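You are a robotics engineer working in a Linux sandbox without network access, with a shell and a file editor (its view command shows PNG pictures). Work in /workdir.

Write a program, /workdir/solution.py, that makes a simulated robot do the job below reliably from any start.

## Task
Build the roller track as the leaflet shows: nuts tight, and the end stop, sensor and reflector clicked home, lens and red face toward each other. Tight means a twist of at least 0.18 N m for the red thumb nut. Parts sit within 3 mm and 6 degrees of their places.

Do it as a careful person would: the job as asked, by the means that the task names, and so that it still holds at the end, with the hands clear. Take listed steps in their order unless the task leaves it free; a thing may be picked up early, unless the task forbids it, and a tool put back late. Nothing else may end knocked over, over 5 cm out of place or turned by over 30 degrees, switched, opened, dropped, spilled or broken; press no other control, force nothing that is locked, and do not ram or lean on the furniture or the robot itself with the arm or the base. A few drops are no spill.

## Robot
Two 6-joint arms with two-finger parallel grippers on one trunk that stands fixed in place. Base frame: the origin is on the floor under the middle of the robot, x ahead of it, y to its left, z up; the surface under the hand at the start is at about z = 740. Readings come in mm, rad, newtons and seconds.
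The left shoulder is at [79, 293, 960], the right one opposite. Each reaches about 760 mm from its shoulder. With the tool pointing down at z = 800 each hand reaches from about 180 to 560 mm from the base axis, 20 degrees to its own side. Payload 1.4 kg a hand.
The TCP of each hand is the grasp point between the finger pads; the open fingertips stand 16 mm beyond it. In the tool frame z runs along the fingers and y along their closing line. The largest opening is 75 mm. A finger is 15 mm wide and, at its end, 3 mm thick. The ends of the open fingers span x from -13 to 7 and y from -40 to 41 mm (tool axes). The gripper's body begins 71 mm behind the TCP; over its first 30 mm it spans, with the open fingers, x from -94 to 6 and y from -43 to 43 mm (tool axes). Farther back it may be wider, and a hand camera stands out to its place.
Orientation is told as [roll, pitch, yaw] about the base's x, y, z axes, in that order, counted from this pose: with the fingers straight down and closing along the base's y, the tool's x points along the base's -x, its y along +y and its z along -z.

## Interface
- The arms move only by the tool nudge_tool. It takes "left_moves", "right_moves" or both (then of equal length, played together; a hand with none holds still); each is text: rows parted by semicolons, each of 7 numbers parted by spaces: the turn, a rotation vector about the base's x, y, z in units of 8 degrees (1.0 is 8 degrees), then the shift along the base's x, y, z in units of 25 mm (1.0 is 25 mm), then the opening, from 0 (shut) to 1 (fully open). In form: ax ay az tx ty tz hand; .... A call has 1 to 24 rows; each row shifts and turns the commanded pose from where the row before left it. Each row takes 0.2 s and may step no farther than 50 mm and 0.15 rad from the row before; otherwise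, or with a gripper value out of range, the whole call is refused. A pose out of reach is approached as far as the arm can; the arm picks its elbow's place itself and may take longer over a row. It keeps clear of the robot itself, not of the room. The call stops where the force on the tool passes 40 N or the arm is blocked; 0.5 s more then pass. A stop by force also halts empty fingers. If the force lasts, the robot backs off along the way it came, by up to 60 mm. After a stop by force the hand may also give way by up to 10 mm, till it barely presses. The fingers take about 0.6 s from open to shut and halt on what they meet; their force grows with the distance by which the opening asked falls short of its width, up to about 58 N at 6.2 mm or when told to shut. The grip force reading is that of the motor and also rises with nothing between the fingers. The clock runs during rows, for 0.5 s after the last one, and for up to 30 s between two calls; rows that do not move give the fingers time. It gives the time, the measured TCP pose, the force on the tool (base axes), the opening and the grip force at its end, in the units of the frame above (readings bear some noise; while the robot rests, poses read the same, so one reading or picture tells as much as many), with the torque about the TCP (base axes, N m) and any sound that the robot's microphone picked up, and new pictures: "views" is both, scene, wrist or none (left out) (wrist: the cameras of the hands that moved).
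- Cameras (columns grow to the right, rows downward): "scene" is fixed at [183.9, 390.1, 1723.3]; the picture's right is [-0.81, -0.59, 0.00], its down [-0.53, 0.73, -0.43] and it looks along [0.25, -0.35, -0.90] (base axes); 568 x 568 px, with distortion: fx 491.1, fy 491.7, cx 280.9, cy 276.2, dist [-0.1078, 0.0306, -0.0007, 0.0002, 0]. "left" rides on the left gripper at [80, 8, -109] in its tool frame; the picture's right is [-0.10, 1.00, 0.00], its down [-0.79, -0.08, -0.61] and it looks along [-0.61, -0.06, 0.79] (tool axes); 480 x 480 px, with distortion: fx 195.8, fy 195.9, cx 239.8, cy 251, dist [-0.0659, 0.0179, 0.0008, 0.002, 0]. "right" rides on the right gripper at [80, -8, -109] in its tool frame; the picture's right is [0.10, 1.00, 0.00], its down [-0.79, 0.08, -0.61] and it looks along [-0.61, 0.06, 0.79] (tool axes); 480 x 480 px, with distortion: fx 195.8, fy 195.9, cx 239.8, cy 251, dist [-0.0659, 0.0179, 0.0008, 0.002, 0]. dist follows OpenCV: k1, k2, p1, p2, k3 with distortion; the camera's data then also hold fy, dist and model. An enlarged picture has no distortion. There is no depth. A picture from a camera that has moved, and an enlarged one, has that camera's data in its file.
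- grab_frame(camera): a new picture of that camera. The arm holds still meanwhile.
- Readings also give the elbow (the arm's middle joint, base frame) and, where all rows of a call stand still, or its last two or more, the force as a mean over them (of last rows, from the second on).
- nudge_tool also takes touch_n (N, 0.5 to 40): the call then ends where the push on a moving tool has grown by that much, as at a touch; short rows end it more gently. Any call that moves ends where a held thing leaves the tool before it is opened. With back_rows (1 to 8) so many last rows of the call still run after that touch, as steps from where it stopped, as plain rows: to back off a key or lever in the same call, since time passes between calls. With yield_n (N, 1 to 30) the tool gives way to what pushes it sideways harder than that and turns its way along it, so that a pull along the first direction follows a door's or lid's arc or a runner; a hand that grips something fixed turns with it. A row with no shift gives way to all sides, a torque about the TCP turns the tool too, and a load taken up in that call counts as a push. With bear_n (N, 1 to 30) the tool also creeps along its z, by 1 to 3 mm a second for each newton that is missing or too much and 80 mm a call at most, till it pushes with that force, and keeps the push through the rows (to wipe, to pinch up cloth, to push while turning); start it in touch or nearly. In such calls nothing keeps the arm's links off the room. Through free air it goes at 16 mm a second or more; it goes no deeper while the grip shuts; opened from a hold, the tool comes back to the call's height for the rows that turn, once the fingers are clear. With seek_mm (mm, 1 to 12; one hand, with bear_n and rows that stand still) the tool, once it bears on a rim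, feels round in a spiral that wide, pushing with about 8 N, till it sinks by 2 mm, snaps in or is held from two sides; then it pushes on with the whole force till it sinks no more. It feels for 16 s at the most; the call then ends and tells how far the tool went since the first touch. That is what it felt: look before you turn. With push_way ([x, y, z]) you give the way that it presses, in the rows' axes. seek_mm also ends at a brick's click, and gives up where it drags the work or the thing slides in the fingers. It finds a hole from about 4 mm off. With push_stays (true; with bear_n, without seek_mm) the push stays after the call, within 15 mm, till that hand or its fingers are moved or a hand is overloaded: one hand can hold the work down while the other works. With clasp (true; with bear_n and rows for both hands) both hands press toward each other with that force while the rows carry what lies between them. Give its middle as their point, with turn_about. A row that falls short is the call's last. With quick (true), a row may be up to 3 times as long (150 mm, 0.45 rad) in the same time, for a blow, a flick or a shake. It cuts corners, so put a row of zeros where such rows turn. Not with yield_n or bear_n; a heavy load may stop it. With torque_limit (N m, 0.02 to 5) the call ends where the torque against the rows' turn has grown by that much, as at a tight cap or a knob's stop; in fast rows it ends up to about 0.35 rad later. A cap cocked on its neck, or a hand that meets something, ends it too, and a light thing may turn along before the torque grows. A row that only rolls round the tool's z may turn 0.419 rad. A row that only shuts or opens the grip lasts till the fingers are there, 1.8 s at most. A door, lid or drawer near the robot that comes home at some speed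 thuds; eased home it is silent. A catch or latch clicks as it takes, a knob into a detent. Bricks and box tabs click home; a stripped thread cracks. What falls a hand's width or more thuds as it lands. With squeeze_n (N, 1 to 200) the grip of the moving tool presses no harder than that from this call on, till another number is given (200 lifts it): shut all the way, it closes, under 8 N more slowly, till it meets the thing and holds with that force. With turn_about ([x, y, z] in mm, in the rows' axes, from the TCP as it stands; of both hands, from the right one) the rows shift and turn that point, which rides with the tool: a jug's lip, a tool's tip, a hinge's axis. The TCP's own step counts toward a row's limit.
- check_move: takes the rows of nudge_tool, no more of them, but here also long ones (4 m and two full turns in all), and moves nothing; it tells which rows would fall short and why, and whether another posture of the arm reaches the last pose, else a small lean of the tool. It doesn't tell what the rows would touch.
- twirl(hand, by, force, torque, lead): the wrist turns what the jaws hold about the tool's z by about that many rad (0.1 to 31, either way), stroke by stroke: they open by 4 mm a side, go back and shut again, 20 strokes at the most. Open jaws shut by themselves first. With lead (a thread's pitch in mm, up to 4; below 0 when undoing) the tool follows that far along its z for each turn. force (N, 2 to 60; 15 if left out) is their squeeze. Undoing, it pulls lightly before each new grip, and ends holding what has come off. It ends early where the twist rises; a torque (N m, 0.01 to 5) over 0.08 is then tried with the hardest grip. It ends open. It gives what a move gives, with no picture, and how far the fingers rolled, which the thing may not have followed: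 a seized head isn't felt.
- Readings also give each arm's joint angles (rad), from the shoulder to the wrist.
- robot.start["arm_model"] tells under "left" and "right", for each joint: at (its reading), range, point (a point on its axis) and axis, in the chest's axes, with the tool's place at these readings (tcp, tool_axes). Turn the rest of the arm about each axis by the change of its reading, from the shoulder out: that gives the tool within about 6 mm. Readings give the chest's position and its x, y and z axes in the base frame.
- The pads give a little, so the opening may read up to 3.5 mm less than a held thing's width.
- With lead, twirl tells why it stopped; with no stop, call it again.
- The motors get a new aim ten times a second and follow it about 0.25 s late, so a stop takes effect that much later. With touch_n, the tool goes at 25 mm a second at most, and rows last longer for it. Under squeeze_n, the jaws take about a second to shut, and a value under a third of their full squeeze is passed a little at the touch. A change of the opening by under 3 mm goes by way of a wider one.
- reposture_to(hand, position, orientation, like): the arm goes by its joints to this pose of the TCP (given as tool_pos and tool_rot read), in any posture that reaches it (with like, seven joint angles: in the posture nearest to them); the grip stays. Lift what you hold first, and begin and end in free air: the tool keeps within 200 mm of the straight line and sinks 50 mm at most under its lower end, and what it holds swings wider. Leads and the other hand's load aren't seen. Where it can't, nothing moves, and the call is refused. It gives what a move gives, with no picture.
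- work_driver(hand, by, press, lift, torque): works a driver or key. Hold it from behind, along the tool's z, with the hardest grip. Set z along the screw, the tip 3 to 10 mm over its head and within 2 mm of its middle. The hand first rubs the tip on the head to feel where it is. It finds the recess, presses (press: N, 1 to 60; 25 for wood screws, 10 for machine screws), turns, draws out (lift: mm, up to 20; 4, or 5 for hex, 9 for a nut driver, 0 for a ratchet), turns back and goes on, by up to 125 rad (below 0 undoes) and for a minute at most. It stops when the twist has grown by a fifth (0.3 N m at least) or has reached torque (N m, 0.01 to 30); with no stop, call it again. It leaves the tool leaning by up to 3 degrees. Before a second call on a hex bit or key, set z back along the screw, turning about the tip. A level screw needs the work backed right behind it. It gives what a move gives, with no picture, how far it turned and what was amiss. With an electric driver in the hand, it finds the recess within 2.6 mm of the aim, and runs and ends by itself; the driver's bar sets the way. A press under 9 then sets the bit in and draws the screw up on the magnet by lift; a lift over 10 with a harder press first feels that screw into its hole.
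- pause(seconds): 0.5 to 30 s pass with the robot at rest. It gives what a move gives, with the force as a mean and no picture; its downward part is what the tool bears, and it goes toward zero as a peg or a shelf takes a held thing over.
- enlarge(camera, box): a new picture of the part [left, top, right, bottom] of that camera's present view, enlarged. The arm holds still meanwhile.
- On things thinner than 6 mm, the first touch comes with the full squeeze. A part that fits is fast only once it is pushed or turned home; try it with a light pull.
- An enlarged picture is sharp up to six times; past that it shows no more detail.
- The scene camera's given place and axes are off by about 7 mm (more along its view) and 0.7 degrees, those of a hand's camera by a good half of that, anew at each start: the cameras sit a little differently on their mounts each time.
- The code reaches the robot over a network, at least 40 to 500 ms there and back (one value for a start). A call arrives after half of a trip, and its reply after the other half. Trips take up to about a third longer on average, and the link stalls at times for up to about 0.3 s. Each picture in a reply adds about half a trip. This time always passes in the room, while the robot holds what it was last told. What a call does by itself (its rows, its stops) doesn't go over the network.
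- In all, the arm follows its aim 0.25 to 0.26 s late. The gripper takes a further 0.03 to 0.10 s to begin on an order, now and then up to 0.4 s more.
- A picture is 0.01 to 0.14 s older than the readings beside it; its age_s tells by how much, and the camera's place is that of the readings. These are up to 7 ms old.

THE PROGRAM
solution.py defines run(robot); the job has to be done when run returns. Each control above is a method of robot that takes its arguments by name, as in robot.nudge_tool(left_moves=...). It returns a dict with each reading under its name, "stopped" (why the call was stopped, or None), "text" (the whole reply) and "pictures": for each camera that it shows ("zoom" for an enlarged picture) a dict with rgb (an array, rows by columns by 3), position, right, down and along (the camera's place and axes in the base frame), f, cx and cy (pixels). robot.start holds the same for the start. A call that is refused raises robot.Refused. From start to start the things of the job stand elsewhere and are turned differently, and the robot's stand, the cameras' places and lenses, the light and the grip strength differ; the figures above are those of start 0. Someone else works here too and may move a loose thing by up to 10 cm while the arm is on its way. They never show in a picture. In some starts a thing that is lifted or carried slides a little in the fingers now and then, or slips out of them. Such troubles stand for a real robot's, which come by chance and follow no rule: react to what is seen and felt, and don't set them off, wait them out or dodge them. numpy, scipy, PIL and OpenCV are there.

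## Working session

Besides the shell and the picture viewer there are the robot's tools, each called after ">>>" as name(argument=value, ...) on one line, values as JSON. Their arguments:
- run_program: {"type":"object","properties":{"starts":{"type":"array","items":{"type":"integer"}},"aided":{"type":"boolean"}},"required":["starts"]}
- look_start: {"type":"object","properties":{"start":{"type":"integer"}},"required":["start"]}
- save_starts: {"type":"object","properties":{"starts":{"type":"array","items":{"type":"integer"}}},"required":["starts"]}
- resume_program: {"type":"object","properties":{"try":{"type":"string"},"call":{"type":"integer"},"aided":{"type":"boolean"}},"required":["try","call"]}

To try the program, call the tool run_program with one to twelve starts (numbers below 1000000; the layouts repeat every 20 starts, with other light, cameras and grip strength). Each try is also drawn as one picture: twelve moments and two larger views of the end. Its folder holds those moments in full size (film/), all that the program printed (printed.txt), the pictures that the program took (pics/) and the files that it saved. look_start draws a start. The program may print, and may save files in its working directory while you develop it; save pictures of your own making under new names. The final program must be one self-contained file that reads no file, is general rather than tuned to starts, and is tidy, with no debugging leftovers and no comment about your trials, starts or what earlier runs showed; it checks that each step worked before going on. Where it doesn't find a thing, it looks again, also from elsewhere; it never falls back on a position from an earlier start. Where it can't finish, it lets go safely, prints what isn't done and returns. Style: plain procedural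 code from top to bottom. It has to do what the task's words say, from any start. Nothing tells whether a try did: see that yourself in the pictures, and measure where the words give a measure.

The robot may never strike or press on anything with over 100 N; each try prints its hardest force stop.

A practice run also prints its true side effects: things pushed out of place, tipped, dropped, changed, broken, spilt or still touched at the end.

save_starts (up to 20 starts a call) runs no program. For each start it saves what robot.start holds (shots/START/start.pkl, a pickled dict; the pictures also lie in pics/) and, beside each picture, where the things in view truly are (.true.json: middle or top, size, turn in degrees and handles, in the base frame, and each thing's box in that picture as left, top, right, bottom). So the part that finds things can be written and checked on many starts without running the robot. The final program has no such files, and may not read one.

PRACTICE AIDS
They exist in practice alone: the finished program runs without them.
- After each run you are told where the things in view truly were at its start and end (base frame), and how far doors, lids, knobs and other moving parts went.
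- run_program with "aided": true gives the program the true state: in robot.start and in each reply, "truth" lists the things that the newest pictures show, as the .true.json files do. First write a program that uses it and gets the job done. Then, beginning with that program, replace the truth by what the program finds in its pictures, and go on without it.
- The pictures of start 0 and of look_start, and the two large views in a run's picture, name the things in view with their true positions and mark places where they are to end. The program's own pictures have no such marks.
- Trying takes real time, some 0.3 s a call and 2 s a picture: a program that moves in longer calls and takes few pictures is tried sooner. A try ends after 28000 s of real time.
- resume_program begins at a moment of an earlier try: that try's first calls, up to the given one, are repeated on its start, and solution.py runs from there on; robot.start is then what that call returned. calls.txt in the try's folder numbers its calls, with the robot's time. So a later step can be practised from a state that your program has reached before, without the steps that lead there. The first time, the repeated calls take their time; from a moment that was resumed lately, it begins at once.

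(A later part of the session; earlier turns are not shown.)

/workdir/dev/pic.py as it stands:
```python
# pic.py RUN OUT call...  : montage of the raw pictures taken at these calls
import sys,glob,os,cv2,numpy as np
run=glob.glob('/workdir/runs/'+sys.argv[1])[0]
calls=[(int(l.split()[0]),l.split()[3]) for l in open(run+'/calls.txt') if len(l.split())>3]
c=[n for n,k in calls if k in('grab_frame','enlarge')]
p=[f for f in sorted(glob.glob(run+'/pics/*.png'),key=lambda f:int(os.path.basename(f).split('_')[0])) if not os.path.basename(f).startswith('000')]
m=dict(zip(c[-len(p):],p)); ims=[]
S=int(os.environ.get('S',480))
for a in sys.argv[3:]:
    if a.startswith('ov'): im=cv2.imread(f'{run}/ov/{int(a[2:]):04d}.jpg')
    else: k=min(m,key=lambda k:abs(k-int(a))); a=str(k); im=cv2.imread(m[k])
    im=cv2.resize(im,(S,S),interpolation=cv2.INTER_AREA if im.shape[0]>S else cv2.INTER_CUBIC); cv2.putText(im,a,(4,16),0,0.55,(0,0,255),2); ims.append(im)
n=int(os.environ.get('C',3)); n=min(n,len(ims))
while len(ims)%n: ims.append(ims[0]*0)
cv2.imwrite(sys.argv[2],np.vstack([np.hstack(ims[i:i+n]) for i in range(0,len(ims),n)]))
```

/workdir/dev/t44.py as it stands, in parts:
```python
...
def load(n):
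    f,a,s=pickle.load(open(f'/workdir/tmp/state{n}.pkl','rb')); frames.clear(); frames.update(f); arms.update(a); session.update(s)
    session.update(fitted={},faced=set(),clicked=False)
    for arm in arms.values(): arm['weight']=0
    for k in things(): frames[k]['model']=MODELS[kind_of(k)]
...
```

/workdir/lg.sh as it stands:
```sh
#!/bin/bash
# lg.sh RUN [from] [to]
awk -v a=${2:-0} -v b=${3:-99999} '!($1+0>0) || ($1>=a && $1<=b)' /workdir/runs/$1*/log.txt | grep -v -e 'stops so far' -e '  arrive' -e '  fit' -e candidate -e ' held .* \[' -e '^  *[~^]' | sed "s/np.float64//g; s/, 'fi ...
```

```bash
cd /workdir && W=240 ./lg.sh 032_start52 20 140 | head -70; echo; W=240 ./lg.sh 032_start44 470 510 | head -50
```

```text
  21   26.9 CHECKPOINT surveyed resume at 19
  21   26.9 take right sensor {pitch: 0, width: 22.8, opening: 36.8, loose: 36.8} [325.66, -149.05, 737.4] 0.0
  25   46.6 facing sensor 210 [0.67, 0.68, 0.37, 0.38, 0.28, 1.0, 1.0, 1.01, 0.33, 0.68, 0.31, 0.68]
  25   46.6 TROUBLE the sensor faces another way
  25   46.6 take right sensor {pitch: 0, width: 22.8, opening: 36.8, loose: 36.8} [325.18, -148.61, 738.12] 0.0
  32   58.2 miss sensor [-0.06, 0.49, 0.32, 0.01, 0.0, 0.0]
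  33   59.5 width sensor 22.4
  35   61.6 park sensor [330.0, -260.0, 737.45] 150.0
  39   69.3 landed sensor [-2.9, -0.64, 0.83, 0.0, 0.01, -0.0]
  43   74.0 take right nut 2 {pitch: 0, width: 25.4, opening: 37.4, loose: 37.4} [341.49, -203.25, 737.9] 0.0
  49   86.7 miss nut 2 [-0.54, -0.5, 0.97, -0.0, -0.0, -0.0]
  50   87.9 width nut 2 23.8
  52   90.0 park nut 2 [350.0, -320.0, 737.88] 14.999999999999998
  56   96.9 landed nut 2 [0.18, 0.67, 0.59, 0.01, 0.0, 0.0]
  70  112.6 plate [-84.29, -0.25, -0.0, 0.0, -0.0, -0.0] {left: 8.0, right: 8.0}
  73  115.5 plate [-49.59, 1.57, -0.0, -0.0, -0.0, 0.0] {left: (8.61048205127931), right: (8.319284109397378)}
  76  118.7 plate [-1.47, 1.94, -0.0, -0.0, -0.0, -0.0] {left: (7.8831186713274235), right: (7.473382352706151)}
  82  125.8 CHECKPOINT plate resume at 80
  82  125.8 take left rail 1 {pitch: 30, width: 16, opening: 28, loose: 28} [561.42, 363.14, 740.33] 0.16
  89  140.1 miss rail 1 [0.72, -0.61, 0.69, 0.0, 0.0, -0.02]
  90  141.3 width rail 1 15.7
  93  146.0 TROUBLE the arm did not get there: stopped in row 9 (left hand): the held thing left the tool; the commanded pose is now the measured one
  96  148.8 CALL reposture_to {hand: left, position: [548.744927414427, 352.02032853036, 978.7069711443073], like: [-0.20258355579678564, 0.8036156978384177, 0.0, 0.7186566103333498, 1.4233301771544298, 1.0383660323617974, -1.35614375681924
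  97  148.8 take left rail 1 {pitch: 30, width: 16, opening: 28, loose: 28} [567.21, 326.04, 740.44] 0.15
 102  155.2 TROUBLE the rail 1 had moved
 102  155.2 take left rail 1 {pitch: 30, width: 16, opening: 28, loose: 28} [549.42, 353.6, 740.42] 0.15
 104  159.0 CALL reposture_to {hand: left, position: [536.0496562789476, 384.22513834872444, 824.5011289359506], like: [-0.26684041560705907, 0.8116886557005906, 0.0, 1.31841529653275, 0.8189998951404691, 1.0670448285839242, -1.205566180923
 108  161.3 TROUBLE the rail 1 had moved
 108  161.3 take left rail 1 {pitch: 30, width: 16, opening: 28, loose: 28} [548.18, 355.08, 740.37] 0.15
 113  166.2 TROUBLE the rail 1 had moved
 113  166.2 take left rail 1 {pitch: 30, width: 16, opening: 28, loose: 28} [548.02, 355.0, 740.35] 0.15
 118  171.6 TROUBLE the rail 1 had moved
 118  171.6 take left rail 1 {pitch: 30, width: 16, opening: 28, loose: 28} [553.2, 347.29, 740.33] 0.15
 123  177.0 TROUBLE the rail 1 had moved
 123  177.0 take left rail 1 {pitch: 30, width: 16, opening: 28, loose: 28} [558.82, 339.26, 740.31] 0.15
 130  184.5 TROUBLE the rail 1 had moved
 130  184.5 GIVEUP rail 1 the rail 1 had moved
 133  193.1 END failed [rail 1]

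 475  691.2 touch strip 2 [3.03, -0.52, 5.37, -0.0, -0.02, -0.0] [-8.2, 1.7, 5.9]
 479  698.2 dragged strip 2 75.49842989820962 [713.23, -445.22, 739.7] 108.27023663413961
 479  698.2 drag right strip 2 [713.23, -445.22, 739.7] [-0.95, -0.31, -0.0] 80 52.99999999999999 1.1
 485  705.9 touch strip 2 [2.84, 1.27, 3.98, 0.0, -0.02, 0.01] [-5.3, 1.7, 4.8]
 487  710.5 TROUBLE there is no way up from here
 488  711.5 TROUBLE there is no way up from here
 489  712.6 TROUBLE there is no way up from here
 490  713.6 TROUBLE there is no way up from here
 491  714.6 TROUBLE there is no way up from here
 492  715.6 TROUBLE there is no way up from here
 493  716.6 TROUBLE there is no way up from here
 493  716.6 GIVEUP strip 2 there is no way up from here
 494  717.6 TROUBLE there is no way up from here
 495  718.6 TROUBLE there is no way up from here
 496  719.6 TROUBLE there is no way up from here
 497  720.6 TROUBLE there is no way up from here
 498  721.6 TROUBLE there is no way up from here
 499  722.6 TROUBLE there is no way up from here
 500  723.6 TROUBLE there is no way up from here
 501  724.6 TROUBLE there is no way up from here
 502  725.6 TROUBLE there is no way up from here
 503  726.6 TROUBLE there is no way up from here
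 504  727.6 TROUBLE there is no way up from here
 505  728.6 TROUBLE there is no way up from here
 506  729.6 TROUBLE there is no way up from here
 507  730.6 TROUBLE there is no way up from here
 507  730.6 Traceback (most recent call last):
  File "solution.py", line 2316, in dev_run
    main(robot)
  File "solution.py", line 2341, in main
    build()
  File "solution.py", line 2334, in build
    persist(clear_hands)
  File "solution.py", line 2210, in persist
    recover()
  File "solution.py", line 2196, in recover
    slide(hand, raised(hand, where(hand), 30), 8)
  File "solution.py", line 942, in raised
    raise Trouble(there is no way up from here)
<run_path>.Trouble: there is no way up from here
```

```bash
cd /workdir && awk '$1>=93 && $1<=113' runs/032_start52/log.txt | grep -e ' fit' -e candid | cut -c1-120 | head -40; awk '$1>=484 && $1<=488' runs/032_start44/log.txt | cut -c1-200; python - <<'EOF'
import pickle
for c,k,kw,r in pickle.load(open('/workdir/runs/032_start44/rec.pkl','rb')):
    if c in (485,486,487): print(c,r['right_tool_pos'],r['right_tool_rot'],r['right_joint angles'])
EOF
S=480 C=3 python dev/pic.py 032_start52 tmp/a.png 92 95 97 99 101 106
```

```text
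  97  148.8 candidate rail 1 0.61 [565.  327.5] [0.68]
  97  148.8   fit rail 1 ov126 share 0.69 sup 0.39 n 108 surprise 1.1 slack 0
  97  148.8   fit rail 1 ov127 share 0.78 sup 0.45 n 49 surprise 1.3 slack 0
  99  152.9   fit rail 1 ov128 share 0.86 sup 0.09 n 127 surprise 0.4 slack 0
 102  155.2 candidate rail 1 0.71 [550.  352.5] [0.9]
 102  155.2   fit rail 1 ov129 share 0.93 sup 0.77 n 119 surprise 0.2 slack 0
 102  155.2   fit rail 1 ov130 share 0.90 sup 0.47 n 100 surprise 0.0 slack 0
 105  159.0   fit rail 1 ov131 share 0.91 sup 0.08 n 128 surprise 0.5 slack 0
 108  161.3 candidate rail 1 0.81 [550.  352.5] [0.9]
 108  161.3   fit rail 1 ov132 share 0.94 sup 0.70 n 109 surprise 0.6 slack 0
 108  161.3   fit rail 1 ov133 share 0.93 sup 0.78 n 122 surprise 4.9 slack 10
 110  163.9   fit rail 1 ov134 share 0.90 sup 0.07 n 121 surprise 0.9 slack 0
 113  166.2 candidate rail 1 0.81 [550.  352.5] [0.9]
 113  166.2   fit rail 1 ov135 share 0.90 sup 0.78 n 119 surprise 1.2 slack 10
 113  166.2   fit rail 1 ov136 share 0.94 sup 0.71 n 108 surprise 0.4 slack 0
 484  704.3   arrive r free move [ 1. -3.  2.] off [-1.2  -0.13 -1.48] dq [ 0  0 -2 11  1  0] F [0.  0.1 0.4]
 485  705.9   arrive r push move [  1.   0. -11.] off [2.84 1.27 3.98] dq [  0   0  -5  -8 -12  -4] F [-5.3  1.7  4.8]
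 485  705.9 touch strip 2 [2.84, 1.27, 3.98, 0.0, -0.02, 0.01] [-5.3, 1.7, 4.8]
 486  709.5   arrive r push move [-79. -26.  -4.] off [3.79 0.51 6.44] dq [  0  -5  -5  -6 -10  -2] F [ 4.9 -0.3  0.8]
 487  710.5   arrive r push move [0. 0. 0.] off [ 0.57 -0.24  1.34] dq [ 0 -2  1 -5 -1  9] F [ 2.  -0.6 -0.9]
 487  710.5 TROUBLE there is no way up from here
 488  711.5   arrive r push move [0. 0. 0.] off [ 0.03 -0.02  0.05] dq [0 0 0 0 0 0] F [-0.5  0.6 -0.8]
 488  711.5 TROUBLE there is no way up from here
485 [725.8, -438.7, 771.3] [-0.984, 0.049, 1.936] [-0.269, 1.239, 0.0, 1.152, -0.145, 1.08, -1.991]
486 [650.6, -466.2, 772.4] [-0.981, 0.054, 1.932] [-0.365, 1.035, 0.0, 1.595, -0.347, 1.014, -2.065]
487 [651.8, -463.9, 773.7] [-0.986, 0.049, 1.931] [-0.36, 1.033, 0.0, 1.597, -0.351, 1.012, -2.054]
```

View /workdir/tmp/a.png

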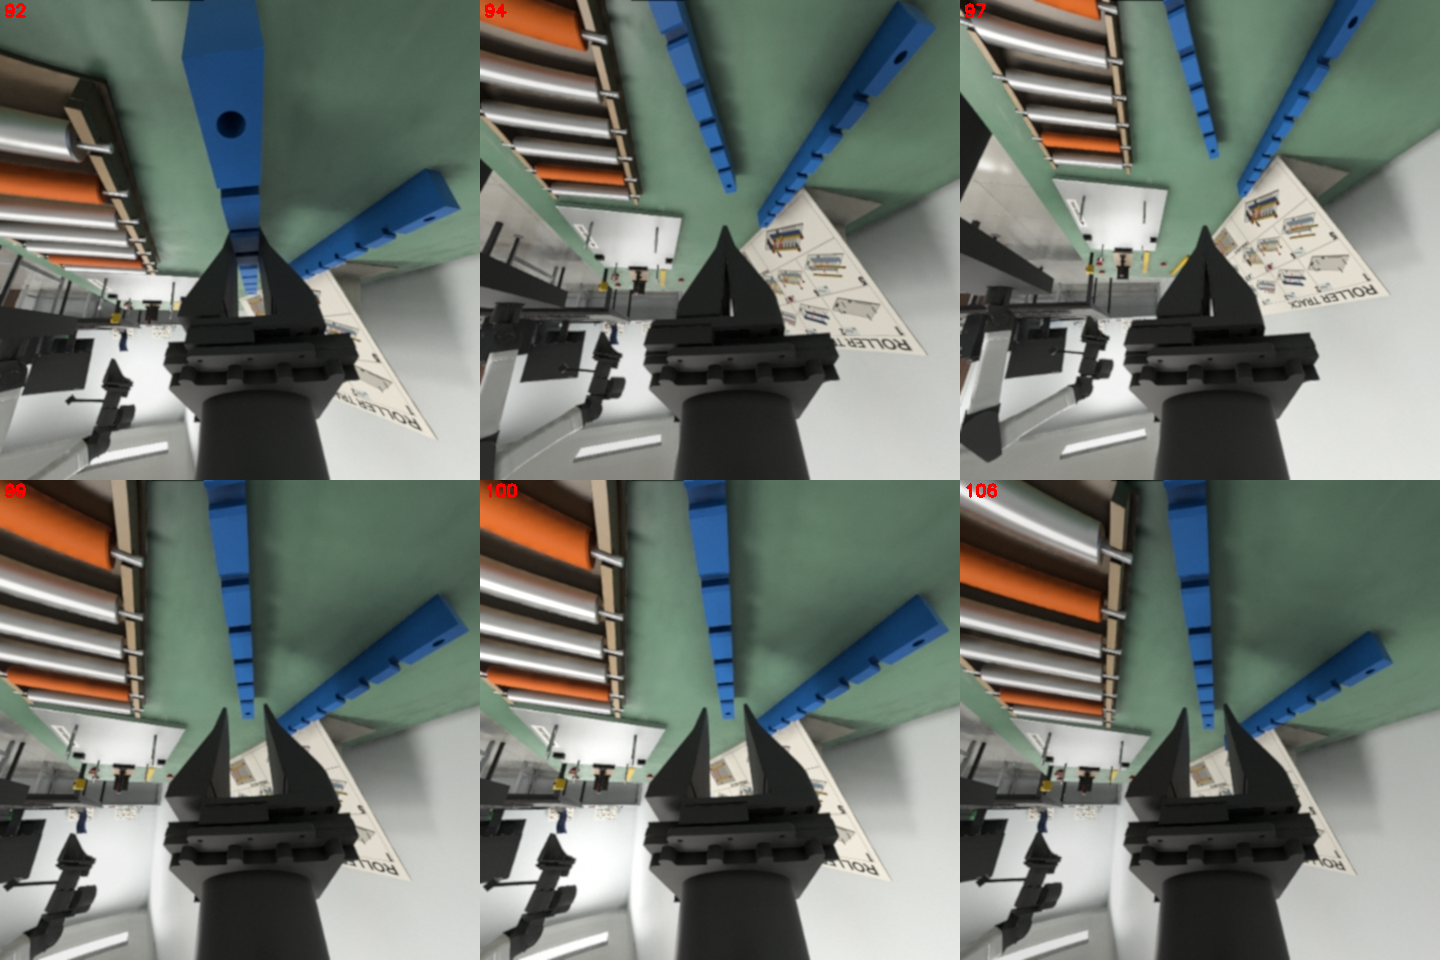

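```bash
cd /workdir && W=220 ./lg.sh 032_start46 1105 1132 | head -20; echo;  W=220 ./lg.sh 032_start49 545 634 | head -70; S=400 C=4 python dev/pic.py 032_start46 tmp/a.png 1116 1118 1120 1121
```

```text
1115 1807.0 take right sensor {pitch: 0, width: 20, opening: 34.0, loose: 34} [478.73, -346.65, 735.57] 0.0
1118 1811.6 facing sensor 180 [-0.03, -0.03, -0.31, -0.12, -0.15, -0.17, 0.08, -0.06, -0.14, -0.13, -0.14, -0.28]
1121 1815.1 facing sensor 300 [-0.34, -0.18, -0.15, -0.28, -0.29, -0.38, -0.21, -0.37, -0.28, -0.3, -0.02, -0.45]
1121 1815.1 TROUBLE the sensor cannot be made out
1123 1819.6 take right sensor {pitch: 0, width: 20, opening: 34.0, loose: 34} [461.69, -346.61, 731.52] 0.0
1126 1821.2 facing sensor 180 [-0.07, -0.06, -0.26, -0.2, -0.1, -0.22, 0.06, -0.01, -0.27, -0.12, -0.05, -0.37]
1129 1824.8 facing sensor 300 [-0.09, -0.12, -0.14, -0.27, -0.29, -0.31, 0.03, -0.38, -0.28, -0.29, 0.05, -0.09]
1129 1824.8 TROUBLE the sensor cannot be made out
1131 1829.5 take right sensor {pitch: 0, width: 20, opening: 34.0, loose: 34} [462.58, -346.8, 730.29] 0.0

 557  987.4 TROUBLE the nut 1 had moved
 557  987.4 take right nut 1 {pitch: 0, width: 25.4, opening: 37.4, loose: 37.4} [395.5, -375.34, 739.75] 0.01
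 563 1001.8 miss nut 1 [0.34, 1.25, -0.12, -0.0, 0.0, 0.0]
 564 1003.2 width nut 1 24.5
 566 1005.5 park nut 1 [377.29, -17.72, 797.64] 44.76832267739525
 570 1012.9 line nut 1 5 [[0.49, 0.62, 0.16]]
 571 1015.4 landed nut 1 [-1.98, -2.14, -1.16, -0.01, 0.0, 0.0]
 575 1020.5 take left nut 1 {pitch: 0, width: 25.4, opening: 37.4, loose: 37.4} [375.07, -18.79, 797.71] 0.01
 584 1039.5 miss nut 1 [-0.03, 0.27, 0.45, -0.01, -0.01, -0.0]
 585 1040.9 width nut 1 23.6
 589 1046.9 lookout right [341.54, 8.7, 964.37] [-290.57, -167.76, 178.4]
 591 1052.2 CHECKPOINT nut 1 held resume at 590
 595 1056.0 line nut 1 16.0 [[-3.19, 1.5, -2.83]]
 600 1061.1 line nut 1 16.0 [[1.65, -2.07, 2.32]]
 605 1066.2 line nut 1 16.0 [[0.46, -0.21, 2.7]]
 608 1070.0 pressed nut 1 [[-0.52, -1.62, 8.33]] 0
 613 1076.7 FITTED nut 1 False [[0.0, -0.0, 0.0]]
 616 1079.9 FITTED nut 1 False [[0.0, -0.0, 0.0]]
 619 1083.6 TROUBLE the nut 1 has not stayed in its place
 619 1083.6 drag left nut 1 [435.9, 176.7, 739.9] [-0.95, 0.31, 0.0] 20 7.999999999999981 0.0
 626 1131.7 touch nut 1 [-1.09, 0.1, 6.55, 0.01, 0.0, 0.0] [-1.4, 0.9, 8.7]
 630 1137.1 dragged nut 1 9.714270071310827 [429.34, 174.98, 739.89] 0.0056178330194223925
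 630 1137.1 TROUBLE there is no way to fetch the nut 1
 632 1171.0 TROUBLE there is no way to fetch the nut 1
 634 1204.5 TROUBLE there is no way to fetch the nut 1
 634 1204.5 TROUBLE there is no way to fetch the nut 1
 634 1204.5 TROUBLE there is no way to fetch the nut 1
 634 1204.5 GIVEUP nut 1 there is no way to fetch the nut 1
```

View /workdir/tmp/a.png

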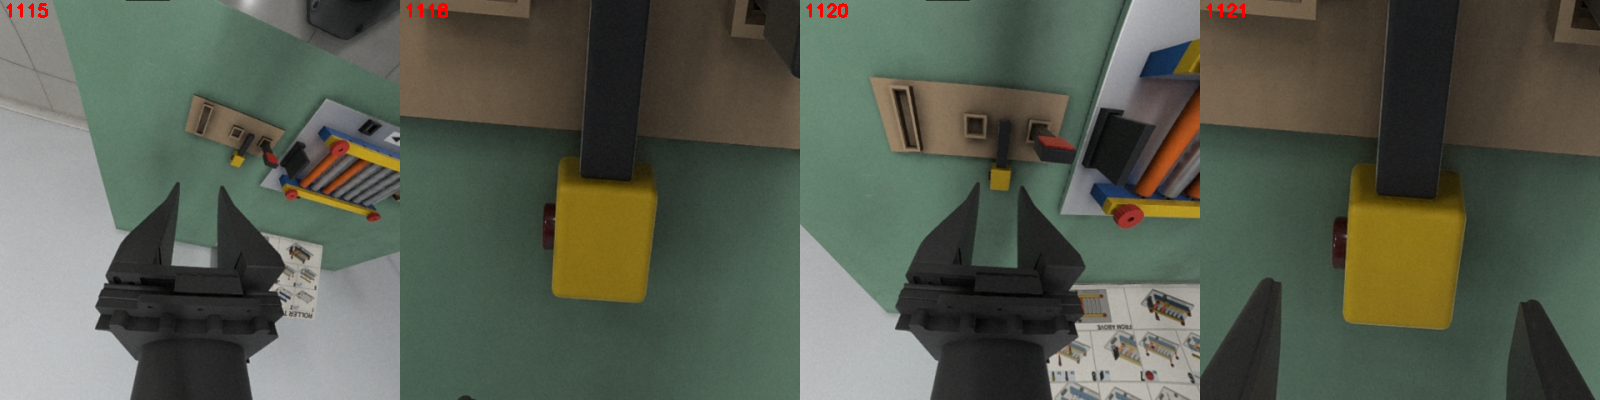

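```bash
cd /workdir && grep -n -e 'sensor' -e 'STEP' -e ' take ' -e ' park ' -e ' drag ' runs/032_start46/log.txt | grep -v ' fit ' | cut -c1-170 | head -60; S=400 C=4 python dev/pic.py 032_start46 tmp/a.png 6 9 12 18
```

```text
98:  22   28.7 candidate sensor 0.59 [ 800.  -292.5] [0.9  0.9  0.85]
134:  22   28.7 take right nut 2 {'pitch': 0, 'width': 25.4, 'opening': 37.4, 'loose': 37.4, 'final': True, 'cost': 0.0} [377.95, -229.89, 738.94] 0.0
149:  34   59.1 park nut 2 [350.0, -380.0, 738.95] 165.0
197:  68  105.1 take left rail 1 {'pitch': 40, 'width': 16, 'opening': 28, 'loose': 28, 'final': True, 'cost': 0.6400000000000001} [529.5, 315.08, 741.8] 0.22
272: 110  157.9 STEP rail 1 took 53
273: 110  157.9 take left rail 2 {'pitch': 45, 'width': 25.8, 'opening': 28.400000000000002, 'loose': 28.400000000000002, 'final': False, 'cost': np.float64(2.21)} [708.4
290: 124  180.8 park rail 2 [550.0, 260.0, 741.7] 75.0
302: 133  196.5 take left rail 2 {'pitch': 10, 'width': 16, 'opening': 28, 'loose': 28, 'final': True, 'cost': 0.04000000000000001} [550.01, 260.25, 741.69] 0.04
393: 177  254.0 STEP rail 2 took 96
394: 177  254.0 take right steel 2 {'pitch': 10, 'width': 18, 'opening': 25.0, 'loose': 22.5, 'final': True, 'cost': 0.4} [397.2, 122.2, 761.96] 0.26
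484: 218  315.4 STEP steel 2 took 61
485: 218  315.4 take left steel 4 {'pitch': 20, 'width': 18, 'opening': 25.0, 'loose': 22.5, 'final': True, 'cost': 0.27111111111111114} [398.42, 194.41, 762.58] 0.02
560: 252  369.4 STEP steel 4 took 54
561: 252  369.4 take left steel 3 {'pitch': 10, 'width': 18, 'opening': 25.0, 'loose': 22.5, 'final': True, 'cost': 0.1511111111111111} [403.29, 228.72, 762.64] 0.0
633: 283  421.5 STEP steel 3 took 52
634: 283  421.5 take left steel 5 {'pitch': 10, 'width': 18, 'opening': 25.0, 'loose': 22.5, 'final': True, 'cost': 0.04000000000000001} [400.99, 264.87, 762.58] 0.0
708: 316  476.0 STEP steel 5 took 54
709: 316  476.0 take left steel 1 {'pitch': 10, 'width': 18, 'opening': 25.0, 'loose': 22.5, 'final': True, 'cost': 0.04000000000000001} [401.0, 336.66, 762.38] 0.01
786: 349  528.0 STEP steel 1 took 52
787: 349  528.0 take right orange 1 {'pitch': 20, 'width': 18, 'opening': 25.0, 'loose': 22.5, 'final': True, 'cost': 0.52} [398.21, 155.23, 762.27] 0.43
888: 393  595.7 STEP orange 1 took 68
889: 393  595.7 take left orange 2 {'pitch': 10, 'width': 18, 'opening': 25.0, 'loose': 22.5, 'final': True, 'cost': 0.48444444444444446} [400.35, 301.83, 762.34] 0.01
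977: 433  657.1 STEP orange 2 took 61
978: 433  657.1 drag right strip 1 [598.42, -443.88, 741.67] [-1.0, 0.08, -0.0] 20 17.000000000000007 0.01
993: 445  680.1 take right strip 1 {'pitch': 10, 'width': 16, 'opening': 25, 'loose': 28, 'final': True, 'cost': 1.79} [576.91, -442.1, 741.7] 0.09
1062: 477  731.7 STEP strip 1 took 75
1063: 477  731.7 drag right strip 2 [661.09, -440.01, 741.67] [-1.0, 0.08, -0.0] 80 29.00000000000001 0.08
1076: 487  753.0 take right strip 2 {'pitch': 0, 'width': 16, 'opening': 25, 'loose': 28, 'final': True, 'cost': 1.75} [586.95, -434.17, 741.67] 0.35
1183: 527  813.4 STEP strip 2 took 82
1184: 527  813.4 take right nut 3 {'pitch': 30, 'width': 25.4, 'opening': 37.4, 'loose': 37.4, 'final': True, 'cost': 0.36} [346.82, -319.04, 741.58] 0.35
1405: 632 1024.2 STEP nut 3 took 211
1406: 632 1024.2 take right nut 2 {'pitch': 0, 'width': 25.4, 'opening': 37.4, 'loose': 37.4, 'final': True, 'cost': 0.0} [345.96, -380.87, 739.49] 0.0
1682: 752 1232.6 STEP nut 2 took 208
1683: 752 1232.6 take right nut 1 {'pitch': 0, 'width': 25.4, 'opening': 37.4, 'loose': 37.4, 'final': True, 'cost': 0.0} [538.33, -315.44, 740.9] 0.0
2099: 912 1481.6 STEP nut 1 took 249
2100: 912 1481.6 take right nut 4 {'pitch': 0, 'width': 25.4, 'opening': 37.4, 'loose': 37.4, 'final': True, 'cost': 0.0} [519.32, -446.28, 740.54] 0.0
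2375:1031 1679.3 STEP nut 4 took 198
2376:1031 1679.3 take right stop {'pitch': 0, 'width': 8, 'opening': 22.0, 'loose': 22, 'final': True, 'cost': 0.0} [420.4, -440.87, 746.7] 0.0
2514:1073 1730.5 STEP stop took 51
2515:1073 1730.5 take right sensor {'pitch': 72, 'width': 20, 'opening': 37.75, 'loose': 34, 'final': False, 'cost': 3.5736} [797.75, -291.87, 740.96] 0.83
2519:1077 1743.0 facing sensor 210 [1.08, 1.08, 0.67, 1.06, 1.06, 1.0, 1.06, 1.1, 0.69, 1.05, 1.05, 0.95]
2529:1085 1754.2 miss sensor [-2.12, -0.36, -0.77, -0.01, 0.01, 0.01]
2530:1086 1755.4 width sensor 22.0
2533:1088 1757.5 held sensor [64.57 -0.78 27.64] [-179.7  -77.7  179.2]
2534:1088 1757.5 park sensor [590.0, -360.0, 740.77] 0.0
2542:1091 1766.0 held sensor [64.84 -0.85 26.53] [-179.6  -78.9  179.1]
2546:1094 1771.2 landed sensor [5.78, -1.5, 16.24, -0.01, -0.03, 0.0]
2551:1101 1778.2 candidate sensor 0.28 [ 665.  -227.5] [0.13 0.17 0.21]
2559:1115 1807.0 candidate sensor 0.19 [ 460.  -337.5] [0.62 0.24 0.29]
2566:1115 1807.0 take right sensor {'pitch': 0, 'width': 20, 'opening': 34.0, 'loose': 34, 'final': True, 'cost': 0.0} [478.73, -346.65, 735.57] 0.0
2569:1118 1811.6 facing sensor 180 [-0.03, -0.03, -0.31, -0.12, -0.15, -0.17, 0.08, -0.06, -0.14, -0.13, -0.14, -0.28]
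2573:1121 1815.1 facing sensor 300 [-0.34, -0.18, -0.15, -0.28, -0.29, -0.38, -0.21, -0.37, -0.28, -0.3, -0.02, -0.45]
2575:1121 1815.1 TROUBLE the sensor cannot be made out
2578:1123 1819.6 take right sensor {'pitch': 0, 'width': 20, 'opening': 34.0, 'loose': 34, 'final': True, 'cost': 0.0} [461.69, -346.61, 731.52] 0.0
2581:1126 1821.2 facing sensor 180 [-0.07, -0.06, -0.26, -0.2, -0.1, -0.22, 0.06, -0.01, -0.27, -0.12, -0.05, -0.37]
2585:1129 1824.8 facing sensor 300 [-0.09, -0.12, -0.14, -0.27, -0.29, -0.31, 0.03, -0.38, -0.28, -0.29, 0.05, -0.09]
2587:1129 1824.8 TROUBLE the sensor cannot be made out
2590:1131 1829.5 take right sensor {'pitch': 0, 'width': 20, 'opening': 34.0, 'loose': 34, 'final': True, 'cost': 0.0} [462.58, -346.8, 730.29] 0.0
2593:1134 1831.2 facing sensor 210 [-0.07, -0.06, -0.18, -0.11, -0.1, -0.2, 0.05, 0.06, -0.13, -0.12, -0.15, -0.33]
2597:1137 1834.4 facing sensor 180 [-0.09, -0.12, -0.16, -0.26, -0.25, -0.3, 0.03, -0.07, -0.29, -0.29, -0.02, -0.39]
```

View /workdir/runs/032_start46/film.png

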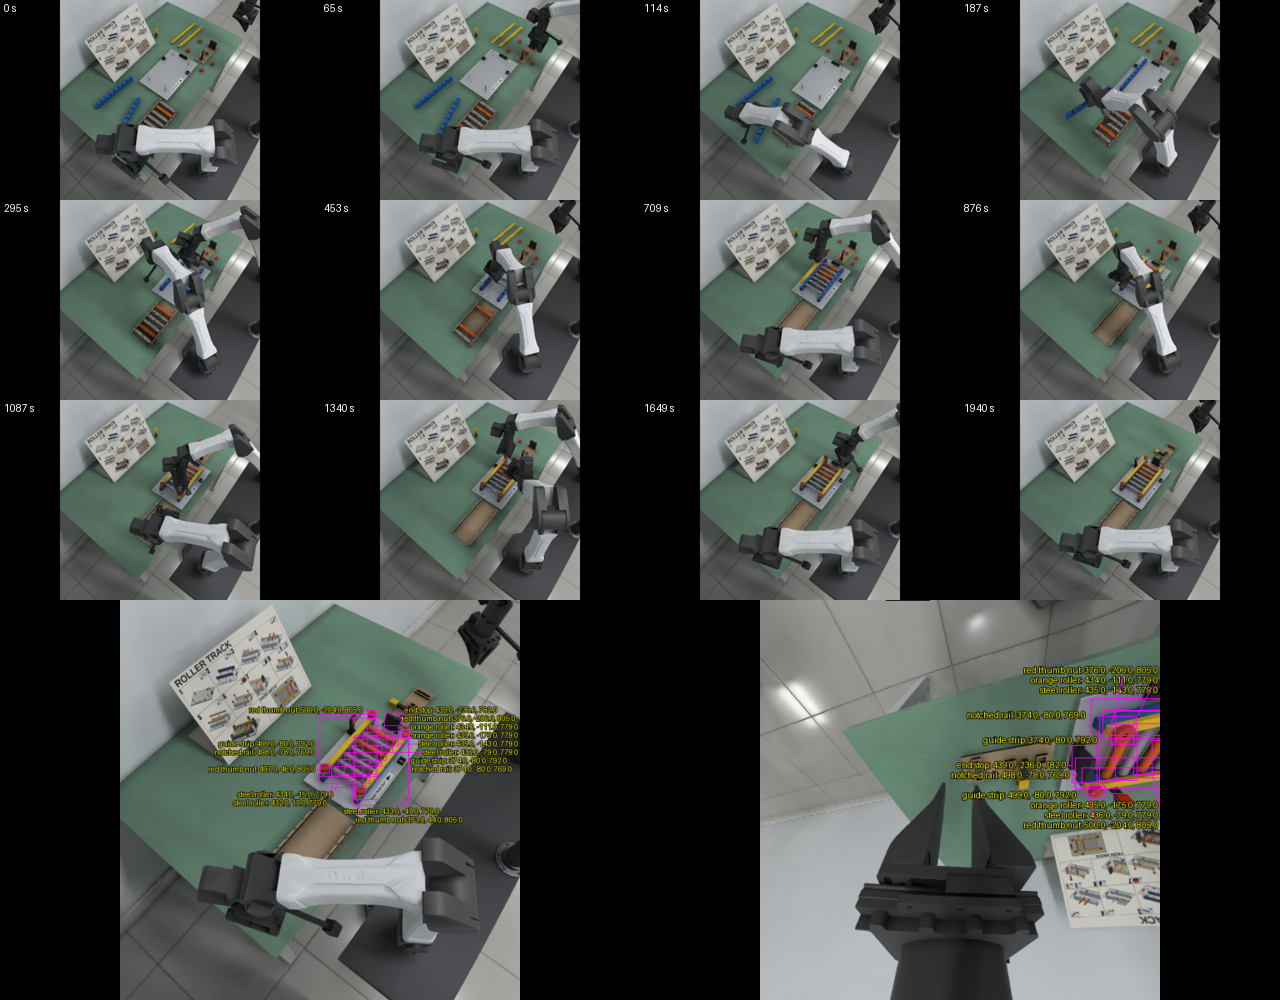

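```bash
cd /workdir && for r in runs/032_*; do echo "== $r"; grep -h -e 'pressed nut' -e 'FITTED nut' -e 'line nut . 16' $r/log.txt | sed 's/^ *[0-9]* *[0-9.]* //; s/nut . //; s/16.0 //; s/\[\[/[/; s/\]\]/]/; s/, / /g' | awk '{printf "%s%s", $0, (/FITTED/ ? "\n" : " | ")}' | sed 's/pressed/P/g; s/line/L/g; s/FITTED/F/' | cut -c1-330; done
```

```text
== runs/032_start44
== runs/032_start45
L [-0.44 4.28 1.33] | L [0.09 0.62 0.58] | P [-2.59 -1.18 12.84] 0 | P [-0.68 4.01 12.94] 4 | P [0.82 6.07 13.26] 6 | L [-0.03 -0.36 -1.68] | P [1.38 4.86 5.55] 0 | L [-1.75 -6.35 2.06] | L [0.1 -0.11 0.12] | P [-0.22 -0.06 7.01] 0 | F True [0.24 0.22 0.09]
L [-1.31 1.31 -4.04] | L [3.5 -1.71 -2.07] | L [2.52 -1.49 -2.31] | L [-0.24 0.54 -8.52] | P [-0.33 0.59 6.69] 0 | F True [-0.31 0.4 -0.1]
L [0.7 1.14 -4.04] | L [0.83 -0.54 -1.42] | P [1.66 0.92 10.31] 0 | P [2.88 3.19 10.65] 4 | P [1.68 5.82 10.48] 6 | L [-0.41 -0.29 -2.62] | P [0.57 -0.92 9.85] 0 | P [1.52 2.48 10.16] 4 | P [-0.34 2.31 4.38] 6 | F True [-0.14 0.21 0.1]
L [0.02 -0.69 0.33] | P [0.68 -2.39 11.62] 0 | P [0.39 -1.83 12.07] 4 | P [-0.17 -0.2 6.37] 6 | F True [-0.13 0.9 -0.03]
== runs/032_start46
L [0.28 -0.68 -1.18] | P [0.46 -1.18 11.98] 0 | P [-0.74 1.4 5.95] 4 | F True [-0.24 -0.01 -0.07]
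L [-0.16 -0.92 -1.64] | P [0.39 -1.59 11.74] 0 | P [0.79 -0.87 11.07] 4 | P [1.58 0.57 11.87] 6 | L [-0.77 0.44 -1.69] | P [1.82 2.38 4.45] 0 | F True [-0.0 0.41 0.05]
L [5.95 0.07 -6.85] | L [-4.63 -1.9 5.64] | L [0.07 -1.03 -3.08] | L [6.57 1.66 -0.67] | P [-4.51 -0.63 12.14] 0 | P [-1.06 1.68 11.07] 4 | P [7.34 2.26 0.83] 6 | L [-8.56 -3.05 7.76] | L [1.27 2.38 -2.78] | L [-0.3 0.54 -0.27] | P [5.8 1.5 2.05] 0 | L [-5.86 -2.04 3.07] | L [-1.15 -0.36 -0.94] | P [-0.94 -0.37 4.71] 0 | F True 
L [1.58 -1.08 -2.61] | L [0.7 -2.03 -0.31] | L [-0.53 -0.45 -0.41] | P [1.41 -1.23 9.91] 0 | P [2.85 0.3 9.94] 4 | P [-1.09 -0.38 4.45] 6 | F True [-0.07 0.27 -0.0]
== runs/032_start48
L [-0.99 -0.79 -4.32] | L [-0.41 -0.27 -0.1] | P [-0.61 -1.32 9.23] 0 | P [1.61 1.29 9.21] 4 | P [2.27 4.08 9.37] 6 | L [0.33 1.93 -1.76] | L [-0.18 0.44 -2.46] | P [-1.01 -1.33 8.84] 0 | P [0.67 3.09 7.67] 4 | F True [-0.12 -0.1 -0.18]
L [2.35 -1.34 -4.16] | L [-0.21 -0.27 -1.24] | P [-0.4 -0.67 11.12] 0 | P [-1.19 1.63 5.44] 4 | F True [-0.24 0.58 0.09]
L [4.68 2.62 -2.73] | L [-3.89 -2.09 5.72] | L [-0.08 -0.44 -1.64] | P [-0.6 -0.22 6.0] 0 | F True [-0.25 -0.09 0.18]
L [0.33 0.28 -2.13] | P [-0.39 0.85 4.67] 0 | F True [-0.03 0.08 0.04]
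== runs/032_start49
L [-3.19 1.5 -2.83] | L [1.65 -2.07 2.32] | L [0.46 -0.21 2.7] | P [-0.52 -1.62 8.33] 0 | F False [0.0 -0.0 0.0]
F False [0.0 -0.0 0.0]
== runs/032_start52
== runs/032_start53
L [3.51 -0.45 -0.86] | L [-2.85 0.57 -0.31] | L [0.35 -0.31 -0.11] | P [-0.6 -1.39 10.74] 0 | P [0.6 2.35 4.93] 4 | F True [0.13 -0.11 -0.05]
L [4.01 0.95 -1.21] | L [-1.18 -0.73 -1.09] | L [1.93 -1.37 -3.23] | L [-1.53 -0.42 -1.8] | P [1.1 -0.23 10.68] 0 | P [-2.28 -0.18 12.3] 4 | P [-1.06 1.7 12.24] 6 | L [2.35 0.91 0.34] | L [-0.23 -0.28 1.52] | P [2.15 -0.88 10.13] 0 | P [-2.31 2.08 12.28] 4 | P [-1.41 1.98 12.24] 6 | L [0.77 -0.37 -2.41] | P [0.06 0.77 12.32] 0 |
L [0.05 -0.35 -1.61] | P [0.37 0.63 10.62] 0 | P [2.64 3.93 12.3] 4 | P [2.86 2.76 11.53] 6 | L [-2.41 2.03 0.33] | L [0.21 -0.51 0.76] | P [-2.04 1.15 11.94] 0 | P [6.18 7.09 9.1] 4 | P [-5.96 -2.79 12.53] 6 | L [-0.48 0.46 3.49] | P [-0.98 -0.33 5.74] 0 | F True [-0.04 0.15 0.12]
L [0.29 -1.09 -1.36] | P [2.55 2.84 3.74] 0 | F True [-0.14 0.02 0.15]
== runs/032_start54
L [-0.0 -1.26 -1.43] | L [-0.14 0.38 -1.48] | P [0.51 -0.18 4.12] 0 | F True [0.09 0.61 0.2]
L [-1.32 -1.48 0.49] | L [0.57 -0.16 -0.46] | P [-0.52 0.1 6.48] 0 | F True [0.01 0.31 0.15]
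L [1.03 -0.92 -2.7] | L [-0.29 0.07 1.09] | P [-0.08 0.47 7.38] 0 | F True [0.02 0.22 0.26]
L [-0.99 0.3 -0.55] | P [-1.15 0.7 4.85] 0 | F True [-0.12 -0.11 0.01]
== runs/032_start55
L [1.35 1.17 -1.74] | L [0.38 0.32 -3.16] | P [0.67 0.68 6.9] 0 | F True [0.02 0.09 0.23]
L [3.21 3.65 -2.2] | L [-0.29 -1.13 -1.95] | L [0.75 -0.59 -2.64] | P [0.06 0.23 10.38] 0 | P [1.52 2.1 5.68] 4 | F True [0.14 0.53 0.07]
L [2.12 0.68 0.79] | L [-0.9 -0.61 -0.0] | P [5.14 1.24 9.1] 0 | P [-1.45 1.89 10.92] 4 | P [2.13 3.7 10.31] 6 | L [-0.54 0.27 -1.03] | P [-0.59 -0.3 10.96] 0 | P [4.76 3.62 3.95] 4 | L [-2.86 -2.34 1.68] | L [0.31 0.11 -1.58] | P [0.44 0.89 5.93] 0 | F True [-0.55 -0.08 -0.11]
L [0.23 0.45 -1.67] | P [-0.68 0.99 5.06] 0 | F True [-0.46 0.37 0.04]
== runs/032_start56
L [-0.46 0.22 -0.62] | P [0.21 0.6 5.52] 0 | F True [0.45 0.17 0.03]
L [0.39 -0.02 -2.85] | P [-1.31 1.07 5.16] 0 | F True [0.08 0.36 -0.02]
L [0.33 -0.94 -0.69] | P [0.78 -0.96 11.58] 0 | P [0.93 0.38 11.71] 4 | P [-0.68 0.91 5.77] 6 | F True [-0.14 -0.13 -0.05]
L [0.2 -0.64 -3.87] | L [-0.78 2.29 0.98] | L [-0.27 -0.59 -0.29] | P [-0.49 1.41 9.77] 0 | P [8.29 4.95 0.38] 4 | L [-3.64 -3.75 -0.61] | L [0.17 -0.33 1.61] | P [0.29 -2.27 9.64] 0 | P [1.88 1.37 3.31] 4 | F True [0.11 -0.21 -0.05]
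== runs/032_start57
L [-0.03 0.01 -1.43] | P [-0.66 2.31 5.44] 0 | F True [-0.11 -0.03 0.08]
L [0.88 0.83 -1.98] | L [-0.03 0.7 -0.08] | P [-1.81 0.35 11.09] 0 | P [-0.72 -0.93 11.04] 4 | P [1.64 0.39 10.28] 6 | L [-0.4 -0.3 0.02] | P [0.49 2.17 10.15] 0 | P [-2.17 1.24 10.97] 4 | P [3.67 2.95 9.37] 6 | L [-0.74 -2.77 -0.69] | L [0.24 -0.73 -0.58] | P [1.27 2.83 9.72] 0 | P [-1.14 -0.3 10.93] 4 | P [3.19 2.18 9.78] 6 | 
L [1.36 1.07 -1.76] | L [-0.37 1.35 0.49] | L [3.96 0.47 -0.47] | L [-2.24 -0.35 1.83] | P [-0.07 -1.93 9.96] 0 | P [0.33 -0.27 8.94] 4 | P [5.52 6.37 9.9] 6 | L [-2.36 -1.43 1.99] | L [3.28 0.79 -2.12] | L [-2.68 0.52 -1.37] | L [1.54 0.41 0.98] | P [-0.02 0.39 9.35] 0 | P [0.82 0.87 9.02] 4 | P [1.95 0.08 3.57] 6 | F True [-0.
== runs/032_start59
L [1.13 2.37 0.95] | L [-0.26 -0.07 -0.12] | P [0.72 0.47 10.88] 0 | P [-0.22 1.38 5.86] 4 | F True [0.18 -0.02 0.27]
L [1.92 0.85 -3.17] | L [-1.17 0.71 0.1] | L [-0.62 -1.17 0.03] | L [0.19 -0.12 0.15] | P [0.72 0.36 5.74] 0 | F True [-0.21 -0.09 -0.12]
L [0.59 -0.82 -2.03] | P [1.0 -0.39 10.43] 0 | P [-0.55 2.83 4.78] 4 | F True [0.13 0.16 -0.11]
L [0.28 0.33 1.34] | P [7.17 -0.77 8.51] 0 | P [-3.59 0.27 11.0] 4 | P [1.5 -0.48 10.5] 6 | L [-0.68 -0.22 0.52] | P [0.12 -1.89 10.81] 0 | P [1.25 -0.77 10.15] 4 | P [1.06 0.38 4.46] 6 | F True [0.12 -0.35 -0.01]
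```

```bash
cd /workdir && awk '$1>=600 && $1<=613' runs/032_start49/log.txt | cut -c1-170
```

```text
 600 1061.1   fit plate ov326 share 0.91 sup 0.70 n 46 surprise 0.5 slack 0
 600 1061.1   fit rail 1 ov326 share 0.80 sup 0.58 n 45 surprise 2.6 slack 0
 600 1061.1   fit rail 2 ov326 share 0.00 sup 0.00 n 0 surprise 0.0 slack 0
 600 1061.1   fit strip 1 ov326 share 0.88 sup 0.73 n 84 surprise 1.6 slack 0
 600 1061.1   fit strip 2 ov326 share 0.00 sup 0.00 n 0 surprise 0.0 slack 0
 600 1061.1   fit nut 1 ov326 share 0.64 sup 0.44 n 14 surprise 3.4 slack 0
 600 1061.1 line nut 1 16.0 [[1.65, -2.07, 2.32]]
 601 1063.6   arrive l free move [ 2.  2. -0.] off [-0.25 -0.44  0.42] dq [ 0  0 -1  2 -3 -1] F [ 5.3 -0.8 -0.6]
 602 1064.9   arrive l free move [ 0.  0. -0.] off [-0.29 -0.42  0.16] dq [ 0  0  0  0 -3 -4] F [ 4.3 -0.7 -0.7]
 603 1066.2   arrive l free move [ 0.  0. -0.] off [0.18 0.25 0.13] dq [ 1  0 -1  1  4  5] F [ 5.4 -1.3 -0.3]
 604 1066.2   fit plate ov327 share 0.98 sup 0.87 n 102 surprise 0.8 slack 0
 604 1066.2   fit rail 1 ov327 share 0.88 sup 0.76 n 26 surprise 1.3 slack 0
 604 1066.2   fit rail 2 ov327 share 0.37 sup 0.28 n 27 surprise 0.3 slack 0
 604 1066.2   fit strip 1 ov327 share 0.81 sup 0.58 n 120 surprise 3.1 slack 0
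 604 1066.2   fit strip 2 ov327 share 0.91 sup 0.83 n 98 surprise 1.9 slack 0
 604 1066.2   fit nut 1 ov327 share 1.00 sup 0.55 n 17 surprise 0.9 slack 0
 604 1066.2 held nut 1 [-1.45  0.01 22.27] [ 179.9   -4.7 -180. ]
 605 1066.2   fit plate ov328 share 0.91 sup 0.75 n 45 surprise 0.5 slack 0
 605 1066.2   fit rail 1 ov328 share 0.77 sup 0.54 n 44 surprise 2.6 slack 0
 605 1066.2   fit rail 2 ov328 share 0.00 sup 0.00 n 0 surprise 0.0 slack 0
 605 1066.2   fit strip 1 ov328 share 0.98 sup 0.88 n 102 surprise 4.3 slack 0
 605 1066.2   fit strip 2 ov328 share 0.00 sup 0.00 n 0 surprise 0.0 slack 0
 605 1066.2   fit nut 1 ov328 share 0.64 sup 0.45 n 14 surprise 0.4 slack 0
 605 1066.2 line nut 1 16.0 [[0.46, -0.21, 2.7]]
 606 1070.0   arrive l push move [  0.   0. -13.] off [-1.36  0.7   2.39] dq [ 0 -7  3  6  1 -3] F [0.7 0.2 4. ]
 607 1070.0   fit plate ov329 share 0.98 sup 0.75 n 105 surprise 1.4 slack 0
 607 1070.0   fit rail 1 ov329 share 0.83 sup 0.78 n 30 surprise 1.0 slack 0
 607 1070.0   fit rail 2 ov329 share 0.52 sup 0.39 n 33 surprise 0.2 slack 0
 607 1070.0   fit strip 1 ov329 share 0.80 sup 0.73 n 120 surprise 2.1 slack 0
 607 1070.0   fit strip 2 ov329 share 0.98 sup 0.90 n 41 surprise 2.1 slack 0
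 607 1070.0   fit nut 1 ov329 share 1.00 sup 0.77 n 17 surprise 1.0 slack 0
 607 1070.0 held nut 1 [-1.19  0.01 22.05] [ 179.9   -4.4 -180. ]
 608 1070.0   fit plate ov330 share 0.97 sup 0.96 n 34 surprise 0.5 slack 0
 608 1070.0   fit rail 1 ov330 share 0.82 sup 0.60 n 44 surprise 2.3 slack 0
 608 1070.0   fit rail 2 ov330 share 0.00 sup 0.00 n 0 surprise 0.0 slack 0
 608 1070.0   fit strip 1 ov330 share 0.90 sup 0.76 n 78 surprise 1.1 slack 0
 608 1070.0   fit strip 2 ov330 share 0.00 sup 0.00 n 0 surprise 0.0 slack 0
 608 1070.0   fit nut 1 ov330 share 0.54 sup 0.35 n 13 surprise 1.7 slack 0
 608 1070.0 pressed nut 1 [[-0.52, -1.62, 8.33]] 0
 609 1072.6   arrive l push move [0. 0. 0.] off [-0.06  0.02  0.29] dq [ 0  0 -1  2  0  0] F [-2.6  0.8 -0.5]
 611 1076.7   arrive l free move [ 0. -0. 45.] off [-1.53  0.86 -0.85] dq [-1 -3  9 -2  0  1] F [ 0.   0.1 -2.5]
 612 1076.7   fit plate ov331 share 0.97 sup 0.81 n 34 surprise 0.2 slack 0
 612 1076.7   fit rail 1 ov331 share 0.81 sup 0.62 n 43 surprise 2.2 slack 0
 612 1076.7   fit rail 2 ov331 share 0.00 sup 0.00 n 0 surprise 0.0 slack 0
 612 1076.7   fit strip 1 ov331 share 0.87 sup 0.67 n 83 surprise 1.0 slack 0
 612 1076.7   fit strip 2 ov331 share 0.00 sup 0.00 n 0 surprise 0.0 slack 0
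 612 1076.7   fit nut 1 ov331 share 0.07 sup 0.05 n 76 surprise 3.8 slack 0
 613 1076.7   fit plate ov332 share 1.00 sup 0.87 n 101 surprise 0.8 slack 0
 613 1076.7   fit rail 1 ov332 share 0.84 sup 0.27 n 25 surprise 0.2 slack 0
 613 1076.7   fit rail 2 ov332 share 0.68 sup 0.61 n 50 surprise 1.2 slack 0
 613 1076.7   fit strip 1 ov332 share 1.00 sup 1.00 n 106 surprise 3.9 slack 0
 613 1076.7   fit strip 2 ov332 share 0.83 sup 0.81 n 54 surprise 0.9 slack 0
 613 1076.7   fit nut 1 ov332 share 0.12 sup 0.27 n 33 surprise 0.8 slack 0
 613 1076.7 FITTED nut 1 False [[0.0, -0.0, 0.0]]
```

```bash
cd /workdir && S=520 C=3 python dev/pic.py 032_start49 tmp/a.png ov328 ov329 ov330 ov331 ov332 608
```

```text
(no output)
```

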